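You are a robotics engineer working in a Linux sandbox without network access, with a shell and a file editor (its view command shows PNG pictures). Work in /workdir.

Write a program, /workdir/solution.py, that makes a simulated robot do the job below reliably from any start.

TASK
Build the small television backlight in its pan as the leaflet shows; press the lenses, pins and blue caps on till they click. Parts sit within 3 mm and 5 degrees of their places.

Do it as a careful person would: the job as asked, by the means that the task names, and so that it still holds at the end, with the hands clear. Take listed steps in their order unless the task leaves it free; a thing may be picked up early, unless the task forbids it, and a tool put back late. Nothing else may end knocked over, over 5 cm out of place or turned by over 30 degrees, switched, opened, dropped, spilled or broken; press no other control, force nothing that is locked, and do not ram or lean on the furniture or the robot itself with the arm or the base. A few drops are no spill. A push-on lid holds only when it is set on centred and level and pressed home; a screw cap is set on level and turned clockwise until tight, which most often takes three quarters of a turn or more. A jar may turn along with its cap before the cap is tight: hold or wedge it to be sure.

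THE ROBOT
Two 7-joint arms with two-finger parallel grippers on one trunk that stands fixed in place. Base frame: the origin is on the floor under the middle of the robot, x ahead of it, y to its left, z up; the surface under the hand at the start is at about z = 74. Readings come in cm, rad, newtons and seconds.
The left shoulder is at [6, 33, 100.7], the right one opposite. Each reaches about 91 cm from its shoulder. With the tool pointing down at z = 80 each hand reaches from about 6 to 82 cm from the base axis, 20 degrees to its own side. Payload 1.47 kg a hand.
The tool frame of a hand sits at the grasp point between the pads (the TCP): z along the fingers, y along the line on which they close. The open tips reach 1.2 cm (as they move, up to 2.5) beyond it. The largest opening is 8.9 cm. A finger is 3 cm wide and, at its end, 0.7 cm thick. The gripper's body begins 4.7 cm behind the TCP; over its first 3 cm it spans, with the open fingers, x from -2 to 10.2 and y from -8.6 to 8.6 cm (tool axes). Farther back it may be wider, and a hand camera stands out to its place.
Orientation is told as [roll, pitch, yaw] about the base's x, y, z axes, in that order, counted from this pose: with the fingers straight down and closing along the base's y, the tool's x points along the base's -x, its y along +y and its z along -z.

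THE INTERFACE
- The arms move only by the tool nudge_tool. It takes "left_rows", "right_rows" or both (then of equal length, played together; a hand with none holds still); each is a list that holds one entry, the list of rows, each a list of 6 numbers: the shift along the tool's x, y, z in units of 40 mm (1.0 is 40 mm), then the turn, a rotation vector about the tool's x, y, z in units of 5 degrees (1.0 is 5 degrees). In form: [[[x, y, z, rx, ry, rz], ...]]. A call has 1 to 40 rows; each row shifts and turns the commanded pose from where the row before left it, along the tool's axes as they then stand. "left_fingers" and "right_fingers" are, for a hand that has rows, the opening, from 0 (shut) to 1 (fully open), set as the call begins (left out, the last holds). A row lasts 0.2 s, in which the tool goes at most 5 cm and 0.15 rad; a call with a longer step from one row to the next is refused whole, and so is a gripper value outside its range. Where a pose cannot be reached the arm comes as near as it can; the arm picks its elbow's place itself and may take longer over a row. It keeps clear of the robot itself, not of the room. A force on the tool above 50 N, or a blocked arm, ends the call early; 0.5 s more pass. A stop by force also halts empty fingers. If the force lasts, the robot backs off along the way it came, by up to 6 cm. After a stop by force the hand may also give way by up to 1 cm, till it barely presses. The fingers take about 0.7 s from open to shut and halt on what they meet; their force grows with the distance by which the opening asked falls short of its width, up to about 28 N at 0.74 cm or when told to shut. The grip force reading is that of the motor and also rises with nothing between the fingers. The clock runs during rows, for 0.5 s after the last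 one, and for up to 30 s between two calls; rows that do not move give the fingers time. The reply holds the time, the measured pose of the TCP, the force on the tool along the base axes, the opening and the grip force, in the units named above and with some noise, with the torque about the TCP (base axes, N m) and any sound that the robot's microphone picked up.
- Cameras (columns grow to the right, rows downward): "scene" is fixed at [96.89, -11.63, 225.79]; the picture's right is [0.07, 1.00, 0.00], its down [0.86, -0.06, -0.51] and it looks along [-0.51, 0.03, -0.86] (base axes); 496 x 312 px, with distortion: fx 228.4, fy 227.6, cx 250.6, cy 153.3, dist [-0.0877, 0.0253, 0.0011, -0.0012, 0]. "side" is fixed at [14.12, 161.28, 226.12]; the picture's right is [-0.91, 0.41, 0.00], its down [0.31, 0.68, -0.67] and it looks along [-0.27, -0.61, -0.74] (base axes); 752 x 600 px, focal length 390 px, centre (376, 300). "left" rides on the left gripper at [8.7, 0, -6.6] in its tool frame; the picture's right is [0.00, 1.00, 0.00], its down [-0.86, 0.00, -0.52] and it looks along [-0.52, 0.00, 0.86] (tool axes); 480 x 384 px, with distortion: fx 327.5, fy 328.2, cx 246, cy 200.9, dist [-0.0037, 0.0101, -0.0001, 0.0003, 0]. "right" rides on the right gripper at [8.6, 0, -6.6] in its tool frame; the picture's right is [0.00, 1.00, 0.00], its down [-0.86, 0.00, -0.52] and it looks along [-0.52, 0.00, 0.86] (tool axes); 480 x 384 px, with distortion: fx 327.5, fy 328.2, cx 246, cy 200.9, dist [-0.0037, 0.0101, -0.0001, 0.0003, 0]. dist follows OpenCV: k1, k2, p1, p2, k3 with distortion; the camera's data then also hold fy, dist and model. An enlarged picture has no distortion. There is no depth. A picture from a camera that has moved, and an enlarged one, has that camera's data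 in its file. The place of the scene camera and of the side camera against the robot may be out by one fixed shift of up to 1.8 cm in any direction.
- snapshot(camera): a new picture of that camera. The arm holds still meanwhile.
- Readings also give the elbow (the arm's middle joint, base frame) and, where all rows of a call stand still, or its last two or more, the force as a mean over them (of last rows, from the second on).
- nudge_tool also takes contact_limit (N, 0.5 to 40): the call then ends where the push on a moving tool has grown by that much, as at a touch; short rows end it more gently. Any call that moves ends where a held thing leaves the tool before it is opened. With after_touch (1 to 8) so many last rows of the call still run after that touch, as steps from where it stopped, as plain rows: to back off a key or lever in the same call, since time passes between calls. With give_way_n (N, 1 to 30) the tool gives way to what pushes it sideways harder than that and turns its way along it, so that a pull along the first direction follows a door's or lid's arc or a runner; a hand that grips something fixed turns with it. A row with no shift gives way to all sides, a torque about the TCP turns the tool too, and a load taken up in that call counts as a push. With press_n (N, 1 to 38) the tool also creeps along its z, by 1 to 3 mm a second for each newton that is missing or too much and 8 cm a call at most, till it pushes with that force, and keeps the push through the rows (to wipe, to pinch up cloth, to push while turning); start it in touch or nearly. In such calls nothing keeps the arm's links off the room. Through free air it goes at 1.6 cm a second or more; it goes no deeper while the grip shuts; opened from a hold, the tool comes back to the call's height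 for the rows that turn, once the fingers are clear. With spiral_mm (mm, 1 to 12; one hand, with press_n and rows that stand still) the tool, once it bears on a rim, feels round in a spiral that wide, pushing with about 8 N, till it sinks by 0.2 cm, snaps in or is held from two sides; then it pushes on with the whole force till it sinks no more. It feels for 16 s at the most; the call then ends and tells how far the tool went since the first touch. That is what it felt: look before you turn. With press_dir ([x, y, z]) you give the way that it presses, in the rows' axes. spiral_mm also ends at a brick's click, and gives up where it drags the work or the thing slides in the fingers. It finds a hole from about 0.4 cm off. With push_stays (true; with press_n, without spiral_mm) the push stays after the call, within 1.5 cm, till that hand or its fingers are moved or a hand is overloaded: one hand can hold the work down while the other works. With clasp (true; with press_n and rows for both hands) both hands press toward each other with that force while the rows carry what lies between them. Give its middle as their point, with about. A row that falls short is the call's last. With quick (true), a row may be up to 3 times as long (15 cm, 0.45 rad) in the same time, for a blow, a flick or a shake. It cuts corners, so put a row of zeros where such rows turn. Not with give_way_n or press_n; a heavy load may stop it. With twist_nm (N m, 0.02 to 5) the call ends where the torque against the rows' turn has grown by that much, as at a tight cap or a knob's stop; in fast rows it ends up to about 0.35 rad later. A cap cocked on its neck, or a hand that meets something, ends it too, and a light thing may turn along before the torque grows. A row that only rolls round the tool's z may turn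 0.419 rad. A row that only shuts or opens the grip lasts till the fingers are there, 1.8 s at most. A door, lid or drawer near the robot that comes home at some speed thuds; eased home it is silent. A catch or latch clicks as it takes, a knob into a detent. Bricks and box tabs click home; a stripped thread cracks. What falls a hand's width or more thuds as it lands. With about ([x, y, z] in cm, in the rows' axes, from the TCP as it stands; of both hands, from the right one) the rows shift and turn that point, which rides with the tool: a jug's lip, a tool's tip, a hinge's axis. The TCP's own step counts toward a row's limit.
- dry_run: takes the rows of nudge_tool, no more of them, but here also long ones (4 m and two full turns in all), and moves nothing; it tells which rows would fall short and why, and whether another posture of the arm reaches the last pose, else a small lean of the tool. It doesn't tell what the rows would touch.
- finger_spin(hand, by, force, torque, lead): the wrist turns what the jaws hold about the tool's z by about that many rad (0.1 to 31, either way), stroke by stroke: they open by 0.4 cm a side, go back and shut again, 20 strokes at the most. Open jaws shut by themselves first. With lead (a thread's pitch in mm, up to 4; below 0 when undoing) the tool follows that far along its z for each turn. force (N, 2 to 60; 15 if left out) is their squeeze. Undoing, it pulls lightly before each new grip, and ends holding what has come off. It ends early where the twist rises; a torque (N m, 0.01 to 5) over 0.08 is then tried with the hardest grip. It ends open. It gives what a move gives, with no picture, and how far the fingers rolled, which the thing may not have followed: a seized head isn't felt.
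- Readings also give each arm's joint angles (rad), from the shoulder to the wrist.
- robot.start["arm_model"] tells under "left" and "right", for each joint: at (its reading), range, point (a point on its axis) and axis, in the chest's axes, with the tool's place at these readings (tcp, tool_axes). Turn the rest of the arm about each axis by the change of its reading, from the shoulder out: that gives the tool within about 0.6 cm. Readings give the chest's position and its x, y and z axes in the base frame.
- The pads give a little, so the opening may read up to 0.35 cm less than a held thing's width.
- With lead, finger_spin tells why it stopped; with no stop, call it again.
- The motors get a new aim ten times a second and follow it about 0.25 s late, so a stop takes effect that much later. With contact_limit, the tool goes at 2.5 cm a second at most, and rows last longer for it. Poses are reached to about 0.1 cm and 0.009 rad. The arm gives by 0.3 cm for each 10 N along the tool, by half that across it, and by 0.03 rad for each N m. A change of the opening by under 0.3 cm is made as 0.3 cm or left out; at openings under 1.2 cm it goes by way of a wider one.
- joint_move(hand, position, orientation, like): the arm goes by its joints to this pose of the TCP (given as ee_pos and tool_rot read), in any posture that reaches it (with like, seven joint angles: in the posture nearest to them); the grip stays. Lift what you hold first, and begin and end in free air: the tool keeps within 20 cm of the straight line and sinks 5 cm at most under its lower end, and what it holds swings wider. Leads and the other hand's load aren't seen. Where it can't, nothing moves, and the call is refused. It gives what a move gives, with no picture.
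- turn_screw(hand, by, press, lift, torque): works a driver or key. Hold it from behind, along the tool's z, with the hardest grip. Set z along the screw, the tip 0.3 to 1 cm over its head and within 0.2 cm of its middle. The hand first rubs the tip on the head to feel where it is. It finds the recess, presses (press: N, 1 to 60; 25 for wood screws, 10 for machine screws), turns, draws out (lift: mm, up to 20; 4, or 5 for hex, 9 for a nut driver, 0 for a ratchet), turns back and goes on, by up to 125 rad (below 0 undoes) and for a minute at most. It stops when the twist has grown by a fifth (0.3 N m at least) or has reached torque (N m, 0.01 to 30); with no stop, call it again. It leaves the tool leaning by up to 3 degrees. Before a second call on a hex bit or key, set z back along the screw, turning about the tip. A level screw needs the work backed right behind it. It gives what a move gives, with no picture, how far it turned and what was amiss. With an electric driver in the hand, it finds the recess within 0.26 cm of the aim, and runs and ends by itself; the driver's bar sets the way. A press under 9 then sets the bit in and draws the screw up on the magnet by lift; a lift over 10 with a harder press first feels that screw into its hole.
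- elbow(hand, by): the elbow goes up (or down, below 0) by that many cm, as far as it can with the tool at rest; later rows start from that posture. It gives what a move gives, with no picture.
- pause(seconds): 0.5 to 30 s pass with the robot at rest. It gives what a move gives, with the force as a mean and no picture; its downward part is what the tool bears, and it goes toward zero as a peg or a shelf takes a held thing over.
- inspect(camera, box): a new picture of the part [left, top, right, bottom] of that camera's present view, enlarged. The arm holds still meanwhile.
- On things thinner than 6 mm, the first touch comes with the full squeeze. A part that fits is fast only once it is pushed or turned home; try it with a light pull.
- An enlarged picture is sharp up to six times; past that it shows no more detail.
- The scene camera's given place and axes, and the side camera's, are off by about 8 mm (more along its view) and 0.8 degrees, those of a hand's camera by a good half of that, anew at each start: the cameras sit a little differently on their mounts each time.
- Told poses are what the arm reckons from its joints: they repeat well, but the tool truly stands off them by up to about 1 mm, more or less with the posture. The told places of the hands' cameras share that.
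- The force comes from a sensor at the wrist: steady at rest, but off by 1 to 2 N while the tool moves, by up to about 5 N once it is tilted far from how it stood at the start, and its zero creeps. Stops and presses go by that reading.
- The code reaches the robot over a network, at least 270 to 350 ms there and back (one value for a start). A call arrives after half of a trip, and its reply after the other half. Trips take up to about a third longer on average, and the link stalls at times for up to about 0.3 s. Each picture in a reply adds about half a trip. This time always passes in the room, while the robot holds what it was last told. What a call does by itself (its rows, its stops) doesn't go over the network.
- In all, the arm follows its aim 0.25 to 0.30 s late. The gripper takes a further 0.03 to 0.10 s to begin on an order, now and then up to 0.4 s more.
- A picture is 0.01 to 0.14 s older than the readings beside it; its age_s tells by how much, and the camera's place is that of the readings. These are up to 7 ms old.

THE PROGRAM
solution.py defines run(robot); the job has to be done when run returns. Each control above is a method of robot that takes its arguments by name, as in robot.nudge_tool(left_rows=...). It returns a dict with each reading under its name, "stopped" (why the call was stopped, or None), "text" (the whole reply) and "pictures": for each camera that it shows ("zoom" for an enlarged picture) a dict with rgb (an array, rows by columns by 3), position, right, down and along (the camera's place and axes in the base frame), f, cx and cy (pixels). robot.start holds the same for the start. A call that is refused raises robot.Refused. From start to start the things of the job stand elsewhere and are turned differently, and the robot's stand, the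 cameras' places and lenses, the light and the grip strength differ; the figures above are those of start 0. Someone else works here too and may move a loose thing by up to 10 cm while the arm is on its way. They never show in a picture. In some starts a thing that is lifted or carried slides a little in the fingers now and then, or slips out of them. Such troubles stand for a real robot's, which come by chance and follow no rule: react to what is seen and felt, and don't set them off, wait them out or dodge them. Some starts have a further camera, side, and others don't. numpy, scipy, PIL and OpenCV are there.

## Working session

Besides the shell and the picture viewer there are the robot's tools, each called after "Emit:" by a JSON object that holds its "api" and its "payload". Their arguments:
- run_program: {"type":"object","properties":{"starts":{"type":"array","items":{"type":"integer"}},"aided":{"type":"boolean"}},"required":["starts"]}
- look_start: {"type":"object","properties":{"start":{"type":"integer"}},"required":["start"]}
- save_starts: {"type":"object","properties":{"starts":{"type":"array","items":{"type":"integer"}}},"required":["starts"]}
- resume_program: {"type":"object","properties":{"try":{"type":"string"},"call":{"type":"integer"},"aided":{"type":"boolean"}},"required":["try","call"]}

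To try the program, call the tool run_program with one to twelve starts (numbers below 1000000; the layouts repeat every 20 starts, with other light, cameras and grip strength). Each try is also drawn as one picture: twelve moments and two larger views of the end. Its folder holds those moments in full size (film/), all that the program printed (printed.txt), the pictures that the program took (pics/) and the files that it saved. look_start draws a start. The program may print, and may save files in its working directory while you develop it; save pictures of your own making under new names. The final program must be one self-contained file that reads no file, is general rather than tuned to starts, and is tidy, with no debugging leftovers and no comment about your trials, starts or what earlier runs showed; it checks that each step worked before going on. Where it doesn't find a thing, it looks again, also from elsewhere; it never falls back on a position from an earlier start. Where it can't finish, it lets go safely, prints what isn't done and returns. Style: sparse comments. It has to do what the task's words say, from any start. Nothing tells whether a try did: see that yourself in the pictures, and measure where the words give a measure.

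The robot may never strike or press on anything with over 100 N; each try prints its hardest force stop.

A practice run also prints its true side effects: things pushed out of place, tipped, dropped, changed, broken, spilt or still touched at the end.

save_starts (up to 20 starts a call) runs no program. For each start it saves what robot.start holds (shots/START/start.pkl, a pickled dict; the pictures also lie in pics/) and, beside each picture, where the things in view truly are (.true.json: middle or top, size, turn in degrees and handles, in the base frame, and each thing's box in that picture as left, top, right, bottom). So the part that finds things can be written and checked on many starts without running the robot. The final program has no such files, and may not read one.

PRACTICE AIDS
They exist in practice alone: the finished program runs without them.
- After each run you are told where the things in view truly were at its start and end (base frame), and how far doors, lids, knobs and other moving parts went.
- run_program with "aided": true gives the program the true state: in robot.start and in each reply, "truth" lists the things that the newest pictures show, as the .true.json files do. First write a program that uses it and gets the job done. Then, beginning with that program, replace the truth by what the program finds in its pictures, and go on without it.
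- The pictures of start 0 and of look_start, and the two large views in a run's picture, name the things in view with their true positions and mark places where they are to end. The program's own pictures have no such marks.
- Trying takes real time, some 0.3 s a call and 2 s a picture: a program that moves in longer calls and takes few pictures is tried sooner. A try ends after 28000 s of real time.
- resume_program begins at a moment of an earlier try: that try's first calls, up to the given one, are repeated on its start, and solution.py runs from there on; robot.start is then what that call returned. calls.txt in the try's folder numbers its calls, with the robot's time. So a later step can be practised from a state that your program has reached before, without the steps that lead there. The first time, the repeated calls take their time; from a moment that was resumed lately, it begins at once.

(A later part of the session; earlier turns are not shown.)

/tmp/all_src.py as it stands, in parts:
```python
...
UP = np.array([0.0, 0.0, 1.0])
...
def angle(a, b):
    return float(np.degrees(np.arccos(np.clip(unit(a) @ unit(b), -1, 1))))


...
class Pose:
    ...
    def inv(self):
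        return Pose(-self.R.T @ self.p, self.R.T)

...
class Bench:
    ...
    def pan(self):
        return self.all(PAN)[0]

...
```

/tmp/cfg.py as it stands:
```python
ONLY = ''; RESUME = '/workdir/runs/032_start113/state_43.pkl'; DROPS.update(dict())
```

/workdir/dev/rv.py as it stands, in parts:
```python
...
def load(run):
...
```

```bash
cd /workdir && cat src/24_parts.py src/25_heights.py; cat dev/st.py dev/t_x.py; cat mk.sh build.sh; ls dev; cat dev/p_dev.py
```

```text
FLOOR, BED, SOCKET, RIM, POST_TOP = 0.3, 0.55, 0.8, 2.7, 4.7
BEDS = (-6.4, 0.0, 6.4)
LEDS = [(u, v) for u in BEDS for v in (-2.7, 2.7)]
PEGS = [(u, v) for u in BEDS for v in (-4.5, 4.5)]
SOCKETS = [(-3.2, 0.0), (3.2, 0.0)]
POSTS = [(u, v) for u in (-10.6, 10.6) for v in (-6.6, 6.6)]
STANDS = [(u, v) for u in (-10.0, -6.0, -2.0) for v in (-2.5, 2.5)]


def slab(a, b, z, x=0.0, y=0.0):
    """Points that cover a level oblong."""
    u, v = np.meshgrid(np.linspace(-a, a, int(a / 0.035) + 2), np.linspace(-b, b, int(b / 0.035) + 2))
    return np.c_[u.ravel() + x, v.ravel() + y, np.zeros(u.size) + z]


@functools.lru_cache(None)
def disc(r, z, x=0.0, y=0.0):
    points = slab(r, r, z)
    return points[np.hypot(points[:, 0], points[:, 1]) <= r] + (x, y, 0)


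def border(a, b, width, z):
    points = slab(a, b, z)
    return points[(np.abs(points[:, 0]) >= a - width) | (np.abs(points[:, 1]) >= b - width)]


def spun(profile):
    heights = np.arange(profile[0][1], profile[-1][1] + 0.01, 0.06)
    radii = np.interp(heights, [z + 1e-4 * k for k, (_, z) in enumerate(profile)], [r for r, _ in profile])
    return np.vstack([disc(r + 0.02, z) for r, z in zip(radii, heights)])


def walls(corners, low, high):
    """The outline that upright walls show; what they bound lies to the left of the way round the corners."""
    rows = []
    for a, b in zip(corners, corners[1:] + corners[:1]):
        out = unit(np.cross(vec(*b, 0) - vec(*a, 0), UP))
        rows += [line((*a, high), (*b, high), 0, -out), line((*a, low), (*b, low), 0, out)]
    return np.vstack(rows)


class Kind:
    """A kind of thing: its edges, points that cover it, and the height at which it is searched for."""

    def __init__(self, name, shape, solid, level=0.0, period=180):
        self.name, self.shape, self.solid, self.level, self.period = name, shape, np.vstack(solid), level, period
        self.hull = box_points(self.solid.min(0) * vec(1, 1, 0) + min(0, self.solid[:, 2].min()) * UP, self.solid.max(0), 99)
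        self.middle = self.hull.mean(0)
        self.round = isinstance(shape, Revolved)
        rows = shape.rows[:, :3]
        rows = rows if self.round else np.vstack([rows, self.solid[::max(7, len(self.solid) // 300)]])
        self.underside = rows if self.round else rows * vec(1, 1, 0)
        self.outside = np.vstack([rows, self.underside])


def round_kind(name, profile, plain=False):
    return Kind(name, Revolved(profile, plain), [spun(profile)], profile[-1][1] / 2)


def reflector_solid():
    points = slab(9.87, 5.87, 0)
    inside = np.minimum(9.87 - np.abs(points[:, 0]), 5.87 - np.abs(points[:, 1]))
    points[:, 2] = np.clip(2.0 - 2.05 * inside, 0.1, 1.78)
    return points


def diffuser_outline():
    half = [(-10.3, -7.12), (10.3, -7.12), (10.3, -6.3), (11.12, -6.3), (11.12, -1.22), (13.32, -1.22),
            (13.32, 1.22), (11.12, 1.22), (11.12, 6.3), (10.3, 6.3)]
    return half + [(-x, -y) for x, y in half]


RIM_EDGES = np.vstack([loop(oblong(11.27, 7.27), RIM - 0.01), loop(oblong(10.01, 6.01), RIM - 0.01, -1)])
BED_EDGES = np.vstack([loop(oblong(0.51, 5.0, u), BED - 0.01) for u in BEDS]
                      + [ring(u, v, SOCKET, 0.21, -1, 8) for u, v in SOCKETS])
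PAN = Kind("pan", Shape(RIM_EDGES, BED_EDGES),
           [slab(10, 6, FLOOR), border(11.3, 7.3, 1.3, RIM)] + [slab(0.5, 5.0, BED, u) for u in BEDS]
           + [disc(0.6, SOCKET, *p) for p in SOCKETS] + [disc(0.18, 1.1, *p) for p in PEGS]
           + [disc(0.27, POST_TOP, *p) for p in POSTS], RIM)
STRIP = Kind("strip", Shape(loop(oblong(5.096, 0.896), 0.16, step=0.25),
                            *[ring(u, 0, 0.16, 0.23, -1, 8) for u in (-4.5, 4.5)],
                            *[ring(u, 0, 0.17, 0.21, 0, 8) for u in (-1.2, 1.2)],
                            *[ring(u, 0, 0.2, 0.245, 0, 8) for u in (-2.7, 2.7)]),
             [slab(5.1, 0.9, 0.16), disc(0.25, 0.3, -2.7), disc(0.25, 0.3, 2.7)], 0.8)
REFLECTOR = Kind("reflector", Shape(loop(oblong(9.87, 5.87), 1.77),
                                    *[ring(u, v, 0.11, 1.01, 0, 20) for u, v in LEDS],
                                    *[ring(u, v, 0.11, 0.35, -1, 8) for u, v in PEGS],
                                    *[ring(u, v, 0.11, 0.31, -1, 8) for u, v in SOCKETS]),
                 [reflector_solid()], 1.77)
DIFFUSER = Kind("diffuser", Shape(loop(diffuser_outline(), 0.15, step=0.25)),
                [slab(11.1, 6.3, 0.2), slab(10.3, 7.1, 0.2), slab(13.3, 1.2, 0.2)], 2.15)
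BLOCK = Kind("block under the diffuser", DIFFUSER.shape, [slab(9.5, 5.5, 0.0)])
FRAME = Kind("frame", Shape(walls(oblong(11.4, 7.4), 0.01, 0.88), walls(oblong(9.8, 5.8)[::-1], 0.01, 0.88),
                            *[ring(u, v, 0.88, 0.3, -1, 10) for u, v in POSTS]), [border(11.4, 7.4, 1.6, 0.9)], 0.87)
BOARD = Kind("peg board", Shape(loop(oblong(12.46, 4.97), 0.78), *[ring(2.0, v, 1.1, 0.65, -1, 12) for v in (-2.5, 2.5)],
                                *[ring(u, v, 0.96, 0.2, -1, 5) for u in (6.0, 10.0) for v in (-2.5, 2.5)]),
             [slab(12.5, 5, 0.8)] + [disc(0.65, 1.4, *p) for p in STANDS + [(2.0, -2.5), (2.0, 2.5)]]
             + [disc(0.2, 1.5, u, v) for u in (6.0, 10.0) for v in (-2.5, 2.5)], 0.8, 360)
REST = Kind("strip rest", Shape(loop(oblong(7.96, 4.96), 0.72), *[loop(oblong(7.46, 0.36, 0, v), 1.52) for v in (-4.0, 4.0)]),
            [slab(8, 5, 0.8)] + [slab(7.5, 0.37, 1.6, 0, v) for v in (-4.0, 4.0)], 0.8)
CORNERS = [(u, v) for u in (-1, 1) for v in (-1, 1)]
CREASES = {PAN: [loop(oblong(10, 6), FLOOR), loop(oblong(11.27, 7.27), 0)]
           + [ring(u, v, z, 0.58) for u, v in SOCKETS for z in (FLOOR, SOCKET)]
           + [ring(u, v, z, 0.24, n=6) for u, v in POSTS for z in np.arange(RIM, POST_TOP + 0.1, 0.25)]
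           + [line((10 * u, 6 * v, FLOOR), (10 * u, 6 * v, RIM)) for u, v in CORNERS],
           REFLECTOR: [loop(oblong(8.94, 4.94), 0.1), loop(oblong(9.05, 5.05), 0.0)]
           + [line((8.94 * u, 4.94 * v, 0.1), (9.87 * u, 5.87 * v, 1.78)) for u, v in CORNERS]}
LENS_PROFILE = [(0.88, 0.0), (0.88, 0.6), (0.72, 0.79)]
LENS = Kind("lens", Clear(LENS_PROFILE, [(0.88, 0.6, 0), (0.88, 0.0, 0), (0.38, 0.03, 1), (0.29, 0.23, 1)],
                          [(0.88, 0.6, 0), (0.88, 0.0, 0), (0.48, 0.85, 1), (0.32, 0.1, 1)]), [spun(LENS_PROFILE)], 0.4)
CAP = round_kind("cap", [(0.65, 0.0), (0.65, 1.08), (0.54, 1.19)], plain=True)
PIN_PROFILE = [(0.096, -0.48), (0.2, -0.33), (0.2, 0.0), (0.7, 0.0), (0.7, 0.13), (0.42, 0.13), (0.42, 1.07),
               (0.39, 1.07), (0.07, 1.72)]
PIN, PIN_HEAD, PIN_FOOT = [round_kind("pin", part) for part in (PIN_PROFILE, PIN_PROFILE[3:], PIN_PROFILE[:5])]
STRIP_FRONT = Shape(STRIP.shape.rows * vec(1, 1, 1, 1, 1, 1, 0, 1, 1, 1))
STRIP_BACK = Shape(STRIP_FRONT.rows[:-32])
OVERTURN = Pose(0.16 * UP, rot_x(180))


def exposed(kind, rot):
    """What shows of a part: an upright pin hangs in a gap by its flange."""
    if kind is PIN and abs(rot[2, 2]) > 0.97:
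        return PIN_HEAD if rot[2, 2] > 0 else PIN_FOOT
    return kind
AREA = (vec(30.0, -82.0), vec(100.0, 56.0))
CELL = 0.1


def grid(step, z):
    x, y = np.meshgrid(*[a + step * np.arange(round((b - a) / step)) for a, b in zip(*AREA)], indexing="ij")
    return np.stack([x, y, np.full_like(x, z)], -1)


def cells(points):
    last = np.round((AREA[1] - AREA[0]) / CELL) - 1
    k = np.clip(np.round((np.asarray(points)[..., :2] - AREA[0]) / CELL), 0, last).astype(int)
    return k[..., 0], k[..., 1]


def swell(field, radius):
    return cv2.dilate(field, cv2.getStructuringElement(cv2.MORPH_ELLIPSE, (2 * int(round(radius / CELL)) + 1,) * 2))


class Thing:
    def __init__(self, kind, pose):
        self.kind, self.pose = kind, pose
        self.seat = None
        self.views, self.missed, self.stops, self.tries = [], [], [], 0
        self.measured = self.cramped = False
        self.lost_at = None

    @property
    def middle(self):
        return self.pose(self.kind.middle)

    @property
    def sure(self):
        return self.measured or self.pose.score > 0.62


class Heights:
    """How high things stand over each spot of the bench."""

    def __init__(self, ground, things):
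        self.z, self.things = ground.copy(), things
        for thing in things:
            points = thing.pose(thing.kind.solid)
            tops = np.maximum(points[:, 2], ground[cells(points)] + 0.08)
            np.maximum.at(self.z, cells(points), tops.astype(np.float32))
        self.close, self.wide = swell(self.z, 0.1), swell(self.z, 0.7)

    def only(self, *kinds):
        return Heights(np.full_like(self.z, self.z.min()), [t for t in self.things if t.kind in kinds])

    def at(self, points):
        return self.z[cells(points)]

    def gap(self, points, wide=False):
        return float(np.min(points[:, 2] - (self.wide if wide else self.close)[cells(points)]))

    def in_sight(self, points, eye):
        """The share of the points that nothing hides from the eye."""
        ways = (eye - points) / (eye[2] - points[:, 2:])
        trail = points[:, None] + ways[:, None] * np.arange(0.3, 4.6, 0.15)[:, None]
        return float(np.mean(np.all(trail[..., 2] > self.at(trail), axis=1)))

    def without_edges(self, view):
        """The view, less the edges that belong to the known things."""
        view = copy.copy(view)
        view.hidden = view.hidden.copy()
        for thing in self.things:
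            rows = thing.kind.shape.edges(thing.pose.inv()(view.pose.p))
            rows = moved(np.vstack([rows, *CREASES.get(thing.kind, ())]), thing.pose)
            rows = rows[unit(rows[:, :3] - view.pose.p) @ view.pose.axis > 0.6]
            if len(rows):
                width = max(1, round(0.24 * view.f[0] / np.median(np.linalg.norm(rows[:, :3] - view.pose.p, axis=1))))
                ends = np.stack([view.project(rows[:, :3] + half * rows[:, 3:6]) for half in (-0.17, 0.17)], 1)
                cv2.polylines(view.hidden, np.round(ends).astype(np.int32), False, 1, width)
        return view

    def shade(self, view, table):
        """The pixels of a view that show something standing on the bench."""
        h, w = view.rgb.shape[:2]
        rays = view.rays(np.stack(np.meshgrid(np.arange(0.5, w, 2), np.arange(0.5, h, 2)), -1))
        mask = np.zeros(rays.shape[:2], bool)
        for z in table + vec(0.04, 0.7, 1.2, 1.7, 2.15, 2.65, 3.7, 4.6):
            mask |= self.close[cells(view.pose.p + rays * (z - view.pose.p[2]) / np.minimum(rays[..., 2:], -1e-3))] >= z
        return cv2.resize(cv2.dilate(mask.astype(np.uint8), np.ones((2, 2), np.uint8)), (w, h)) > 0
from shapefit import *
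import gzip,glob,time
class R: pass
def job_at(run,n=None):
    d=glob.glob(f'/workdir/runs/{run}*')[0]
    f=d+f'/state_{n}.pkl' if n else max(glob.glob(d+'/state_*.pkl'),key=lambda f:int(f.split('_')[-1][:-4]))
    s=pickle.load(gzip.open(f)); r=R(); r.start=s['start']; J=Job(r); b=J.bench
    K={k.name:k for k in list(COUNTS)+[BLOCK]}
    b.table,b.bare,b.covered,g=s['maps']; b.level[:]=b.table; b.ground=np.where(g>b.table+.2,g,b.table).astype(np.float32)
    for name,pose,seat,tries,missed in s['things']:
        t=Thing(K[name],Pose(*pose)); t.seat=seat and Pose(*seat); b.things.append(t)
    return J
def desc(t,P):
    if not P: return 'NONE'
    c,arm,gr=P; at=attitude((t.pose@gr.pose).R)
    return f'{arm.side[0]} {c:.1f} {gr.use} az{at[0]:.0f} t{at[1]:.0f} r{at[2]:.0f} w{gr.wide:.1f}'
from t_round import *
from st import job_at,desc
J=job_at('032_start124',352); b=J.bench
t=b.loose(PIN)[0]; print(t.middle,angle(t.pose.axis,UP),heading(t.pose.axis))
P=J.plan(t,J.free_seats(PIN)); print(desc(t,P))
if P:
    arm=P[1]; tool=t.pose@P[2].pose
else:
    arm=J.nearest(t.middle); tool=by_corner(t.middle + 2 * UP, aim(arm.bearing(t.middle), 42), 42, 4.)
hover=tool.shifted(HOVER*UP)
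aside = unit(flat(hover.R[:, 1])) * np.sign(hover.R[:, 1] @ (arm.shoulder - hover.p))
back = 0.12 * max(attitude(hover.R)[1] - 20, 0) * unit(flat(hover.R[:, 0]))
poses=[hover.shifted(5.5 * aside + 2 * UP - back),hover]
for p in [tool]+poses+open_views(arm,b.heights(t),t,poses): print(p.p.round(1),attitude(p.R).round(),arm.posture(*stack([p]))[0])
print('----')
J=job_at('032_start116',133); b=J.bench; V=load('032_start116'); T=vec(69,-8.8,74.7)
views=[V[k] for k in (19,20,21)]
for v in views:
    S=spots(v,YELLOW,.55,75.,.05,1)
    print([(round(s,2),v.at_height(uv,74.8).round(1)) for uv,s in S if norm(flat(v.at_height(uv,74.8)-T))<5.5])
g=Pose(T-.08*UP,rot_z(3))
for sh in (STRIP.shape,STRIP_FRONT):
    f=fit(views,sh,g,(.3,.3,.4,10,10,3),(.7,.35,.2,.12)); print(f.score,f.p,angle(f.axis,UP),lit(views,f),tint(views, f([(u + d, 0, 0.25) for u in (-2.7, 2.7) for d in (0, -0.7, 0.7)]), YELLOW))
print([(p.p.round(1),round(p.score,2)) for p in led_pairs(views,74.)])
print([(p.p.round(1),round(p.score,2),p.lit) for p in find_strips(views,74.)])
#!/bin/bash
# mk.sh "only kinds" [resume state file] ["lens=2,pin=1,p=.4" injected drops] : dev build
cd /workdir; echo "ONLY = '$1'; RESUME = '$2'; DROPS.update(dict($3))" > /tmp/cfg.py; ./build.sh dev/p_dev.py /tmp/cfg.py ${@:4}
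#!/bin/bash
# build.sh [extra files]: concatenates src/*.py (or only those below 40 when extras are given) into solution.py
cd /workdir
python3 - "$@" <<'PY'
import sys,glob
fs=sorted(glob.glob('src/*.py'))
out='\n\n\n'.join(open(f).read().strip('\n') for f in fs+sys.argv[1:])+'\n'
compile(out,'solution.py','exec'); open('solution.py','w').write(out); print(len(out.split('\n')),'lines')
PY
boardfit.py
calib_right.pkl
close.py
data.py
dims.py
draw.py
ed.py
fing0.py
fing1.py
fing2.py
flats.py
large.pkl
lensdata.py
mm.py
mosaic.py
mounts.py
mx.py
p_close.py
p_comp.py
p_dev.py
p_drop.py
p_flat.py
p_led.py
p_lim.py
p_ramp.py
pan0.py
pan1.py
presses.py
rv.py
shapefit.py
slides.py
slips.py
st.py
stats.py
t_back.py
t_bench.py
t_cap.py
t_col.py
t_disc.py
t_feat.py
t_find.py
t_l2.py
t_large.py
t_lens.py
t_pan.py
t_pb.py
t_plan.py
t_rest.py
t_rings.py
t_round.py
t_s1.py
t_s2.py
t_score.py
t_search.py
t_small.py
t_spots.py
t_strips.py
t_turn.py
t_x.py
x_drag.py
import pickle, os, time, traceback
np.set_printoptions(precision=2, suppress=True, linewidth=200)
PATIENCE, MINUTES = 10, 70
KINDS = {k.name: k for k in list(COUNTS) + [BLOCK]}


class Proxy:
    def __init__(self, robot):
        self._r, self.n, self.start, self.Refused, self.k, self.cams = robot, 0, robot.start, robot.Refused, 0, []

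    def __getattr__(self, name):
        def call(**kw):
            self.n += 1
            self.t0 = self.__dict__.get("t0", time.time())
            if time.time() - self.t0 > 60 * MINUTES or self.n > self.__dict__.get("n0", 0) + 1700:
                raise SystemError("dev time cap")
            r = getattr(self._r, name)(**kw)
            if name in ("snapshot", "inspect"):
                self.k += 1
                self.truth = r.get("truth")
                print(f"         (pic {self.k} call {self.n})")
            else:
                more = [l for l in r["text"].splitlines() if not l.startswith(("left_", "right_", "chest ", "time:", "stops so far")) and "joints allow" not in l and "changed by as much" not in l and l.strip()]
                if more:
                    print(f"         ({name} {self.n}: {more})"[:400])
            return r
        return call


P2 = lambda p: None if p is None else (p.p, p.R)
Q2 = lambda t: None if t is None else Pose(*t)


def checkpoint(self):
    b = self.bench
    if any(a.load for a in self.arms):
        return
    state = dict(n=self.robot.n, things=[(t.kind.name, P2(t.pose), P2(t.seat), t.tries, [P2(m) for m in t.missed]) for t in b.things],
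                 maps=(b.table, b.bare, b.covered, b.ground.astype(np.float16)), busy=self.busy and self.busy.side, start=self.start0,
                 arms=[(P2(a.fix), P2(a.goal), P2(a.at), a.width, a.asked, a.joints) for a in self.arms])
    import gzip
    pickle.dump(state, gzip.open(f"state_{self.robot.n}.pkl", "wb", 1))
    self.idle = getattr(self, "idle", 0) + 1 if getattr(self, "done", -1) == sum(t.seat is not None for t in b.things) else 0
    self.done = sum(t.seat is not None for t in b.things)
    if self.idle >= PATIENCE:
        raise SystemError("dev abort")
    print(f"## checkpoint {self.robot.n} t {max(a.reply.get('time', 0) for a in self.arms):.0f} done {self.done}")


Job.checkpoint = checkpoint
_picture = Arm.picture


def picture(self, *a, **k):
    v = _picture(self, *a, **k)
    v.k = self.robot.k
    self.robot.cams.append((self.robot.k, self.side, P2(v.pose), P2(v.tool), v.f, v.c, v.dist, self.width))
    pickle.dump(self.robot.cams, open("cams.pkl", "wb"))
    return v


Arm.picture = picture
_remeasure, MEASURED, JOB = remeasure, [], []
NAMES = dict(lens="round lens", pin="support pin", cap="blue push cap", strip="strip")


def true_near(kind, p):
    truth = [t for t in JOB[0].robot.__dict__.get("truth") or [] if NAMES.get(kind.name, kind.name) in t["name"] and "centre" in t]
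    t = min(truth, key=lambda t: norm(np.array(t["centre"]) - p), default=None)
    return t and (t["centre"], t.get("tilt"), t.get("yaw"))


def remeasure(thing, heights, *more):
    found, t = _remeasure(thing, heights, *more), true_near(thing.kind, thing.middle)
    MEASURED.append((thing.kind.name, [v.k for v in thing.views], P2(thing.pose), P2(found), t,
                     [(o.kind.name, P2(o.pose)) for o in JOB[0].bench.things if o is not thing]))
    pickle.dump(MEASURED, open("measured.pkl", "wb"))
    if t and (found is None or norm(found(thing.kind.middle) - t[0]) > 0.25 or abs(angle(found.axis, UP) - t[1]) > 12):
        print("      TRUE", t)
    return found


_search = Crew.search


def search(self, kind):
    about = self.bench.last_seen.get(kind)
    ok = _search(self, kind)
    if ok and self.robot.__dict__.get("truth"):
        t = self.bench.all(kind)[-1]
        true = true_near(kind, t.middle)
        if not true or norm(t.middle - true[0]) > 0.7:
            print("      TRUE?", true, about is not None and true_near(kind, about))
    return ok


Crew.search = search
_play, DROPS = Arm.play, {}


def play(self, poses, width=None, rest=0, **options):
    poses = list(poses)
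    rng = DROPS.setdefault("rng", np.random.default_rng(int(1e4 * abs(self.shoulder.sum() + self.mount.p.sum())) + self.robot.n))
    if self.load and len(poses) > 5 and not options and DROPS.get(self.load.kind.name, 0) > 0 and rng.random() < DROPS.get("p", 0.4):
        DROPS[self.load.kind.name] -= 1
        _play(self, poses[:rng.integers(len(poses) // 2, len(poses) + 1)])
        print("   DEV DROP at", self.at(self.hold.p))
        _play(self, [], width=self.width + 1.2, rest=3)
        _play(self, [], width=0, rest=3)
        self.dropped = True
        return False
    return _play(self, poses, width, rest, **options)


Arm.play = play


def restore(robot, path):
    import gzip
    s = pickle.load(gzip.open(path, "rb"))
    robot.start, robot.n, robot.n0 = s["start"], s["n"], s["n"]
    job = Job(robot)
    b = job.bench
    b.table, b.bare, b.covered, ground = s["maps"]
    b.level[:] = b.table
    b.ground = np.where(ground > b.table + 0.2, ground, b.table).astype(np.float32)
    for name, pose, seat, tries, missed in s["things"]:
        t = Thing(KINDS[name], Q2(pose))
        t.seat, t.tries, t.missed = Q2(seat), tries, [Q2(m) for m in missed]
        b.things.append(t)
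    for a, (fix, goal, at, a.width, a.asked, a.joints) in zip(job.arms, s["arms"]):
        a.fix, a.goal, a.at, a.calibrated = Q2(fix), Q2(goal), Q2(at), True
        if a.side == s["busy"]:
            job.busy = a
    job.start0 = s["start"]
    return job


def run(robot):
    robot = Proxy(robot)
    if RESUME:
        job = restore(robot, RESUME)
        JOB.append(job)
    else:
        job = Job(robot)
        JOB.append(job)
        job.start0 = {k: v for k, v in robot.start.items() if k != "truth"}
        job.start0["pictures"] = {k: robot.start["pictures"][k] for k in ("left", "right")}
        job.survey()
        print([(t.kind.name, t.pose.p.round(1).tolist()) for t in job.bench.things if t.kind in (STRIP, PIN, CAP)], {k.name: job.bench.missing(k) for k in COUNTS if job.bench.missing(k)})
        job.checkpoint()
    try:
        for kind in STEPS:
            if kind.name in ONLY or not ONLY:
                if kind is DIFFUSER and job.free_seats(kind):
                    job.clear_rim()
                if not job.install(kind):
                    break
        job.park()
    except SystemError as e:
        print(e)
    except Exception:
        print(traceback.format_exc())
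    print("\n" * 3 + " " * 2600 + "END", {k.name: len(job.free_seats(k)) for k in STEPS if job.free_seats(k)})
```

```bash
cd /workdir && cat src/10_geometry.py | sed -n 1,114p; for r in 028 029 030 031 032; do python3 dev/stats.py $r; done 2>/dev/null | cut -c1-220
```

```text
"""Builds the small television backlight: strips, lenses, reflector, pins, diffuser, frame, caps."""
import copy
import functools
import itertools

import cv2
import numpy as np
from scipy.spatial.transform import Rotation

UP = np.array([0.0, 0.0, 1.0])
EX, EY = np.array([1.0, 0.0, 0.0]), np.array([0.0, 1.0, 0.0])


def vec(*a):
    return np.array(a, float)


def unit(v):
    return v / (np.linalg.norm(v, axis=-1, keepdims=True) + 1e-12)


def norm(v):
    return float(np.linalg.norm(v))


def turn(rotvec):
    return cv2.Rodrigues(np.asarray(rotvec, float))[0]


def rotvec_of(rot):
    return Rotation.from_matrix(rot).as_rotvec()


def rot_x(deg):
    return turn(EX * np.radians(deg))


def rot_y(deg):
    return turn(EY * np.radians(deg))


def rot_z(deg):
    return turn(UP * np.radians(deg))


def wrap(deg, period=360.0):
    return (deg + period / 2) % period - period / 2


def heading(v):
    return float(np.degrees(np.arctan2(v[1], v[0])))


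def angle(a, b):
    return float(np.degrees(np.arccos(np.clip(unit(a) @ unit(b), -1, 1))))


def flat(v):
    return vec(v[0], v[1], 0.0)


def aim(az, tilt=0.0, roll=0.0):
    """Tool axes with the camera side facing azimuth az; a positive tilt raises that side."""
    return rot_z(az) @ np.diag([1.0, -1.0, -1.0]) @ rot_y(tilt) @ rot_x(roll)


def upright(axis):
    """The smallest rotation that takes z to axis."""
    k = np.cross(UP, axis)
    if norm(k) < 1e-6:
        return np.eye(3) if axis[2] > 0 else rot_x(180)
    return turn(unit(k) * np.radians(angle(UP, axis)))


class Pose:
    score = 1.0

    def __init__(self, p=(0, 0, 0), rot=None):
        self.p = np.array(p, float)
        self.R = np.eye(3) if rot is None else np.array(rot, float)

    def __call__(self, points):
        return np.asarray(points, float) @ self.R.T + self.p

    def __matmul__(self, other):
        return Pose(self(other.p), self.R @ other.R)

    def inv(self):
        return Pose(-self.R.T @ self.p, self.R.T)

    def shifted(self, d):
        return Pose(self.p + d, self.R)

    def stepped(self, x):
        return Pose(self.p + x[:3], turn(x[3:6]) @ self.R)

    @property
    def yaw(self):
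        return heading(self.R[:, 0])

    @property
    def axis(self):
        return self.R[:, 2]


def lying(x, y, z, yaw=0.0):
    return Pose((x, y, z), rot_z(yaw))


def box_points(low, high, step):
    """Points on the faces of a box."""
    axes = [np.linspace(a, b, max(2, int(np.ceil((b - a) / step)) + 1)) for a, b in zip(low, high)]
    grid = np.stack(np.meshgrid(*axes, indexing="ij"), -1).reshape(-1, 3)
    return grid[np.any(np.isclose(grid, low) | np.isclose(grid, high), axis=1)]
028_start1 len[] lost 0 room 0 drag 0 t [] 
028_start5 len[] lost 0 room 0 drag 0 t [] 
029_start1 len[] lost 0 room 0 drag 0 t [] 
030_start1 len[] lost 0 room 0 drag 0 t [] 
031_start100 str[a a S tD a] len[a a a a a a] ref[a] pin[sD sDS tD tD a a] dif[a] fra[aFa] cap[a a S tD tD a a] lost 1 room 0 drag 0 t ['1297'] END {}
031_start101 str[D a a a] len[a a a a a a] ref[a] pin[tD tD a a] cap[D] dif[aa] lost 1 room 0 drag 0 t ['765'] 
031_start102 str[a a S X X S a] len[a a a a a a] ref[a] pin[tD annD tD a sD tD a] dif[a] fra[a] cap[a annann a a] lost 1 room 3 drag 3 t ['1754'] END {}
031_start103 str[a S a a] fra[D] len[a S a a a a a] ref[a] pin[tD] lost 1 room 1 drag 0 t ['768'] 
031_start104 str[a a sX sX] lost 1 room 0 drag 0 t ['347'] END {'strip': 1, 'lens': 6, 'reflector': 1, 'pin': 2, 'diffu
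031_start105 str[a a D a] fra[D a] len[a a a a a a] ref[a] pin[sD tD tD a a] dif[a] cap[a a a a] lost 0 room 1 drag 0 t ['1027'] END {}
031_start106 str[a a a] len[a a a a a a] ref[a] pin[tD a sD tD tD tD a] dif[a] lost 0 room 0 drag 0 t ['808'] 
031_start107 str[a a a] len[a a a a a a] ref[a] pin[tD tD sD a sD tD tD tD a] dif[a] fra[a] cap[a a tD tD tD tD a a] lost 2 room 0 drag 0 t ['1499'] END {}
031_start108 str[sD sD sD a a a] fra[D aFaFaFaFD aFa] len[D a a a a a a] ref[a] pin[tD tD tX a tD X tD a] dif[a] cap[a tD tD tD a a a] lost 0 room 1 drag 0 t ['1618'] END {}
031_start109 str[a X a a] fra[D] len[a a S a a a sD tD a] ref[a] pin[sD tD] lost 9 room 3 drag 2 t ['2305'] END {'pin': 2, 'diffuser': 1, 'frame': 1, 'cap': 4}
031_start110 str[a a a] len[a a a a annann a] ref[a] pin[sD sD tD a tD a] dif[a] fra[S aFa] cap[S a a tD a X a] lost 1 room 0 drag 0 t ['1372'] END {}
031_start111 str[a a aS S a] len[a a a S a a tD tD a] ref[a] pin[sD tD a sD sD sD sD sD sD sD sD sD sD] lost 0 room 0 drag 0 t ['1154'] END {'pin': 1, 'diffuser': 1, 'frame': 1, 'cap': 4}
032_start112 str[a a a] len[S a a a a a a] ref[a] pin[tD a sD tD a] dif[a] fra[a] cap[a a a a] lost 0 room 0 drag 0 t ['1029'] END {}
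032_start113 str[a S a] lost 0 room 11 drag 1 t ['296'] END {'strip': 1, 'lens': 6, 'reflector': 1, 'pin': 2, 'diffu
032_start114 str[X S X sD tDS tD a a a] len[a S a a a a a] ref[a] pin[tD a tD a] dif[a] fra[aFa] cap[a a tD tD a a] lost 1 room 2 drag 2 t ['1392'] END {}
032_start115 str[a a a] len[a a a a a annann] ref[a] pin[tD a tD a] dif[a] fra[a] cap[a a a a] lost 0 room 0 drag 0 t ['979'] END {}
032_start116 str[D S a a] lost 0 room 10 drag 0 t ['452'] END {'strip': 1, 'lens': 6, 'reflector': 1, 'pin': 2, 'diffu
032_start117 str[a X a a] fra[D a] len[a a a a a a] ref[a] pin[tD a tD a] dif[a] cap[a a a a] lost 1 room 1 drag 0 t ['997'] END {}
032_start118 str[aa a a] len[a a a a a an] ref[a] pin[sD tD a sD tD a] dif[D D a] fra[Fa] cap[a a a a] lost 0 room 0 drag 0 t ['1086'] END {}
032_start119 str[a a a] len[a a a a a a] ref[a] pin[tD a tD a] dif[Fa] fra[a] cap[a a a a] lost 0 room 0 drag 0 t ['994'] END {}
032_start123 str[a S a a] fra[D a] len[an a a a a a] ref[a] pin[sD tD tD X tD tD a a] dif[a] cap[a a a a] lost 1 room 1 drag 0 t ['1131'] END {}
032_start124 str[a a sD a] len[a a a a a a] ref[a] pin[sD tD a] lost 0 room 0 drag 0 t ['770'] END {'pin': 1, 'diffuser': 1, 'frame': 1, 'cap': 4}
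032_start129 str[a X a a] fra[D a] len[a a a a a a] ref[a] pin[sD tD a tD a] dif[a] cap[a a a a] lost 2 room 2 drag 0 t ['1060'] END {}
```

```bash
cd /workdir && ./mk.sh "" && cd dev && cat > t_lane.py <<'E'
from st import *
for d in sorted(glob.glob('/workdir/runs/0[23]*_start*')):
    fs=sorted(glob.glob(d+'/state_*.pkl'),key=lambda f:int(f.split('_')[-1][:-4]))
    last=None
    for f in fs[:14]:
        try: s=pickle.load(gzip.open(f))
        except Exception: continue
        T=s['things']; pan=[Pose(*t[1]) for t in T if t[0]=='pan']
        if not pan: continue
        for t in T:
            if t[0]=='strip' and t[2] is None:
                q=pan[0].inv()@Pose(*t[1])
                if abs(q.p[0])<11 and abs(q.p[1])<7:
                    key=tuple(q.p.round(0))
                    if key!=last: print(d[-12:],s['n'],q.p.round(2),'yaw',round(q.yaw),'lean',round(angle(q.axis,UP)),'tries',t[3],'panyaw',round(pan[0].yaw))
                    last=key
E
OMP_NUM_THREADS=1 python3 t_lane.py
```

```text
2626 lines
/021_start63 114 [-8.63  3.69  2.13] yaw -27 lean 22 tries 0 panyaw 91
/022_start69 92 [-1.45 -0.21  0.88] yaw 89 lean 17 tries 0 panyaw 88
/022_start69 187 [-0.77 -0.35  0.46] yaw 89 lean 4 tries 2 panyaw 88
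/022_start73 74 [-7.8   0.09  0.2 ] yaw -90 lean 21 tries 0 panyaw 87
/025_start80 50 [4.77 2.27 1.64] yaw 68 lean 15 tries 0 panyaw 89
/025_start82 92 [-10.95   3.66   2.81] yaw -65 lean 1 tries 0 panyaw 90
/025_start83 75 [0.41 0.17 0.54] yaw -113 lean 11 tries 0 panyaw 91
/025_start84 72 [-5.21  2.64  1.76] yaw 113 lean 20 tries 0 panyaw 95
/025_start84 93 [-4.55  2.42  1.72] yaw 118 lean 20 tries 0 panyaw 95
/025_start88 104 [2.93 3.33 1.94] yaw 111 lean 18 tries 0 panyaw 91
/025_start88 125 [2.07 2.63 1.76] yaw -68 lean 19 tries 0 panyaw 91
/025_start89 51 [6.31 0.79 0.65] yaw 56 lean 13 tries 0 panyaw 88
/025_start90 95 [-2.19  1.67  1.61] yaw -71 lean 16 tries 0 panyaw 94
/025_start92 95 [-6.17  0.08  0.66] yaw -71 lean 19 tries 0 panyaw 90
/025_start96 134 [ 0.41 -0.08  0.99] yaw -85 lean 27 tries 0 panyaw 93
/025_start96 150 [0.8  0.06 0.9 ] yaw -90 lean 26 tries 2 panyaw 93
/027_start65 70 [-4.25 -2.04  0.69] yaw 19 lean 10 tries 0 panyaw 82
/027_start67 93 [-7.61 -0.83  0.82] yaw -74 lean 14 tries 0 panyaw 91
/027_start69 209 [-5.83 -6.63  0.67] yaw 0 lean 29 tries 1 panyaw 89
/027_start69 213 [-4.63 -6.66  0.67] yaw 0 lean 29 tries 2 panyaw 89
/027_start69 217 [-4.63 -6.62  0.4 ] yaw 0 lean 25 tries 3 panyaw 89
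/027_start69 221 [-4.63 -6.65  0.57] yaw 0 lean 25 tries 4 panyaw 89
/027_start69 236 [-3.12  0.99  1.28] yaw -59 lean 173 tries 0 panyaw 89
/027_start76 70 [7.64 0.45 0.6 ] yaw -90 lean 19 tries 0 panyaw 93
/027_start76 102 [7.5  0.55 0.57] yaw -90 lean 14 tries 1 panyaw 93
/027_start76 136 [7.61 0.45 0.54] yaw -90 lean 14 tries 2 panyaw 93
/027_start76 140 [7.65 0.5  0.55] yaw -90 lean 0 tries 3 panyaw 93
/027_start76 148 [7.62 0.5  0.56] yaw -90 lean 14 tries 5 panyaw 93
/027_start76 160 [7.62 0.5  0.52] yaw -90 lean 14 tries 8 panyaw 93
/027_start83 92 [-0.01 -0.84  1.02] yaw -37 lean 175 tries 0 panyaw 91
031_start102 124 [-0.3   0.02  0.87] yaw -84 lean 27 tries 0 panyaw 90
031_start102 170 [-0.8  -0.72  0.78] yaw -83 lean 19 tries 0 panyaw 90
031_start103 68 [-6.52  3.89  1.98] yaw 65 lean 23 tries 0 panyaw 91
031_start111 101 [-6.53 -0.05  0.58] yaw 90 lean 16 tries 0 panyaw 90
032_start116 194 [ 7.66 -0.14  0.57] yaw -89 lean 14 tries 1 panyaw 93
032_start116 198 [ 7.63 -0.16  0.3 ] yaw -89 lean 0 tries 2 panyaw 93
032_start116 202 [ 7.67 -0.15  0.56] yaw -89 lean 12 tries 3 panyaw 93
032_start116 210 [ 7.66 -0.18  0.3 ] yaw -89 lean 0 tries 5 panyaw 93
032_start116 222 [ 7.67 -0.15  0.54] yaw -89 lean 9 tries 8 panyaw 93
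032_start116 226 [ 7.67 -0.18  0.3 ] yaw -89 lean 0 tries 9 panyaw 93
032_start123 86 [ 6.9  -0.52  1.11] yaw -101 lean 15 tries 0 panyaw 90
```

```bash
cd /workdir && for r in 027_start76 022_start73 032_start116 031_start104; do echo == $r; ls runs/$r | tr '\n' ' ' | cut -c1-400; echo; grep -i "light strip" runs/$r/*.txt | tail -6 | cut -c1-260; done; grep -n "TRUE\|slip\|Not\|strip:" runs/032_start116/printed.txt | head -30
```

```text
== 027_start76
calls.txt cams.pkl film film.png measured.pkl pics printed.txt solution.py state_102.pkl state_106.pkl state_136.pkl state_140.pkl state_144.pkl state_148.pkl state_152.pkl state_156.pkl state_160.pkl state_164.pkl state_168.pkl state_172.pkl state_176.pkl state_23.pkl state_43.pkl state_70.pkl state_74.pkl state_78.pkl 

== 022_start73
calls.txt cams.pkl film film.png pics printed.txt solution.py state_100.pkl state_104.pkl state_108.pkl state_112.pkl state_116.pkl state_120.pkl state_124.pkl state_23.pkl state_46.pkl state_74.pkl state_78.pkl 

== 032_start116
calls.txt cams.pkl film film.png measured.pkl pics printed.txt solution.py state_133.pkl state_160.pkl state_183.pkl state_194.pkl state_198.pkl state_202.pkl state_206.pkl state_210.pkl state_214.pkl state_218.pkl state_222.pkl state_226.pkl state_23.pkl state_230.pkl state_46.pkl 

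== 031_start104
calls.txt cams.pkl film film.png measured.pkl pics printed.txt solution.py state_169.pkl state_23.pkl state_47.pkl state_68.pkl state_84.pkl state_98.pkl 

39:strip: it slipped out of the fingers
124:strip: there is no room for the fingers
131:      TRUE ([69.0, -8.8, 74.7], 12, 93.0)
132:strip: there is no room for the fingers
139:strip: there is no room for the fingers
146:strip: there is no room for the fingers
153:      TRUE ([69.0, -8.8, 74.7], 12, 93.0)
154:strip: there is no room for the fingers
161:      TRUE ([69.0, -8.8, 74.7], 12, 93.0)
162:strip: there is no room for the fingers
169:      TRUE ([69.0, -8.8, 74.7], 12, 93.0)
170:strip: there is no room for the fingers
177:strip: there is no room for the fingers
184:      TRUE ([69.0, -8.8, 74.7], 12, 93.0)
185:strip: there is no room for the fingers
192:      TRUE ([69.0, -8.8, 74.7], 12, 93.0)
193:strip: there is no room for the fingers
```

```bash
cd /workdir; ls runs/032_start116/film
```

```text
00_0s.png
01_18s.png
02_75s.png
03_93s.png
04_110s.png
05_141s.png
06_172s.png
07_221s.png
08_261s.png
09_325s.png
10_405s.png
11_460s.png
```

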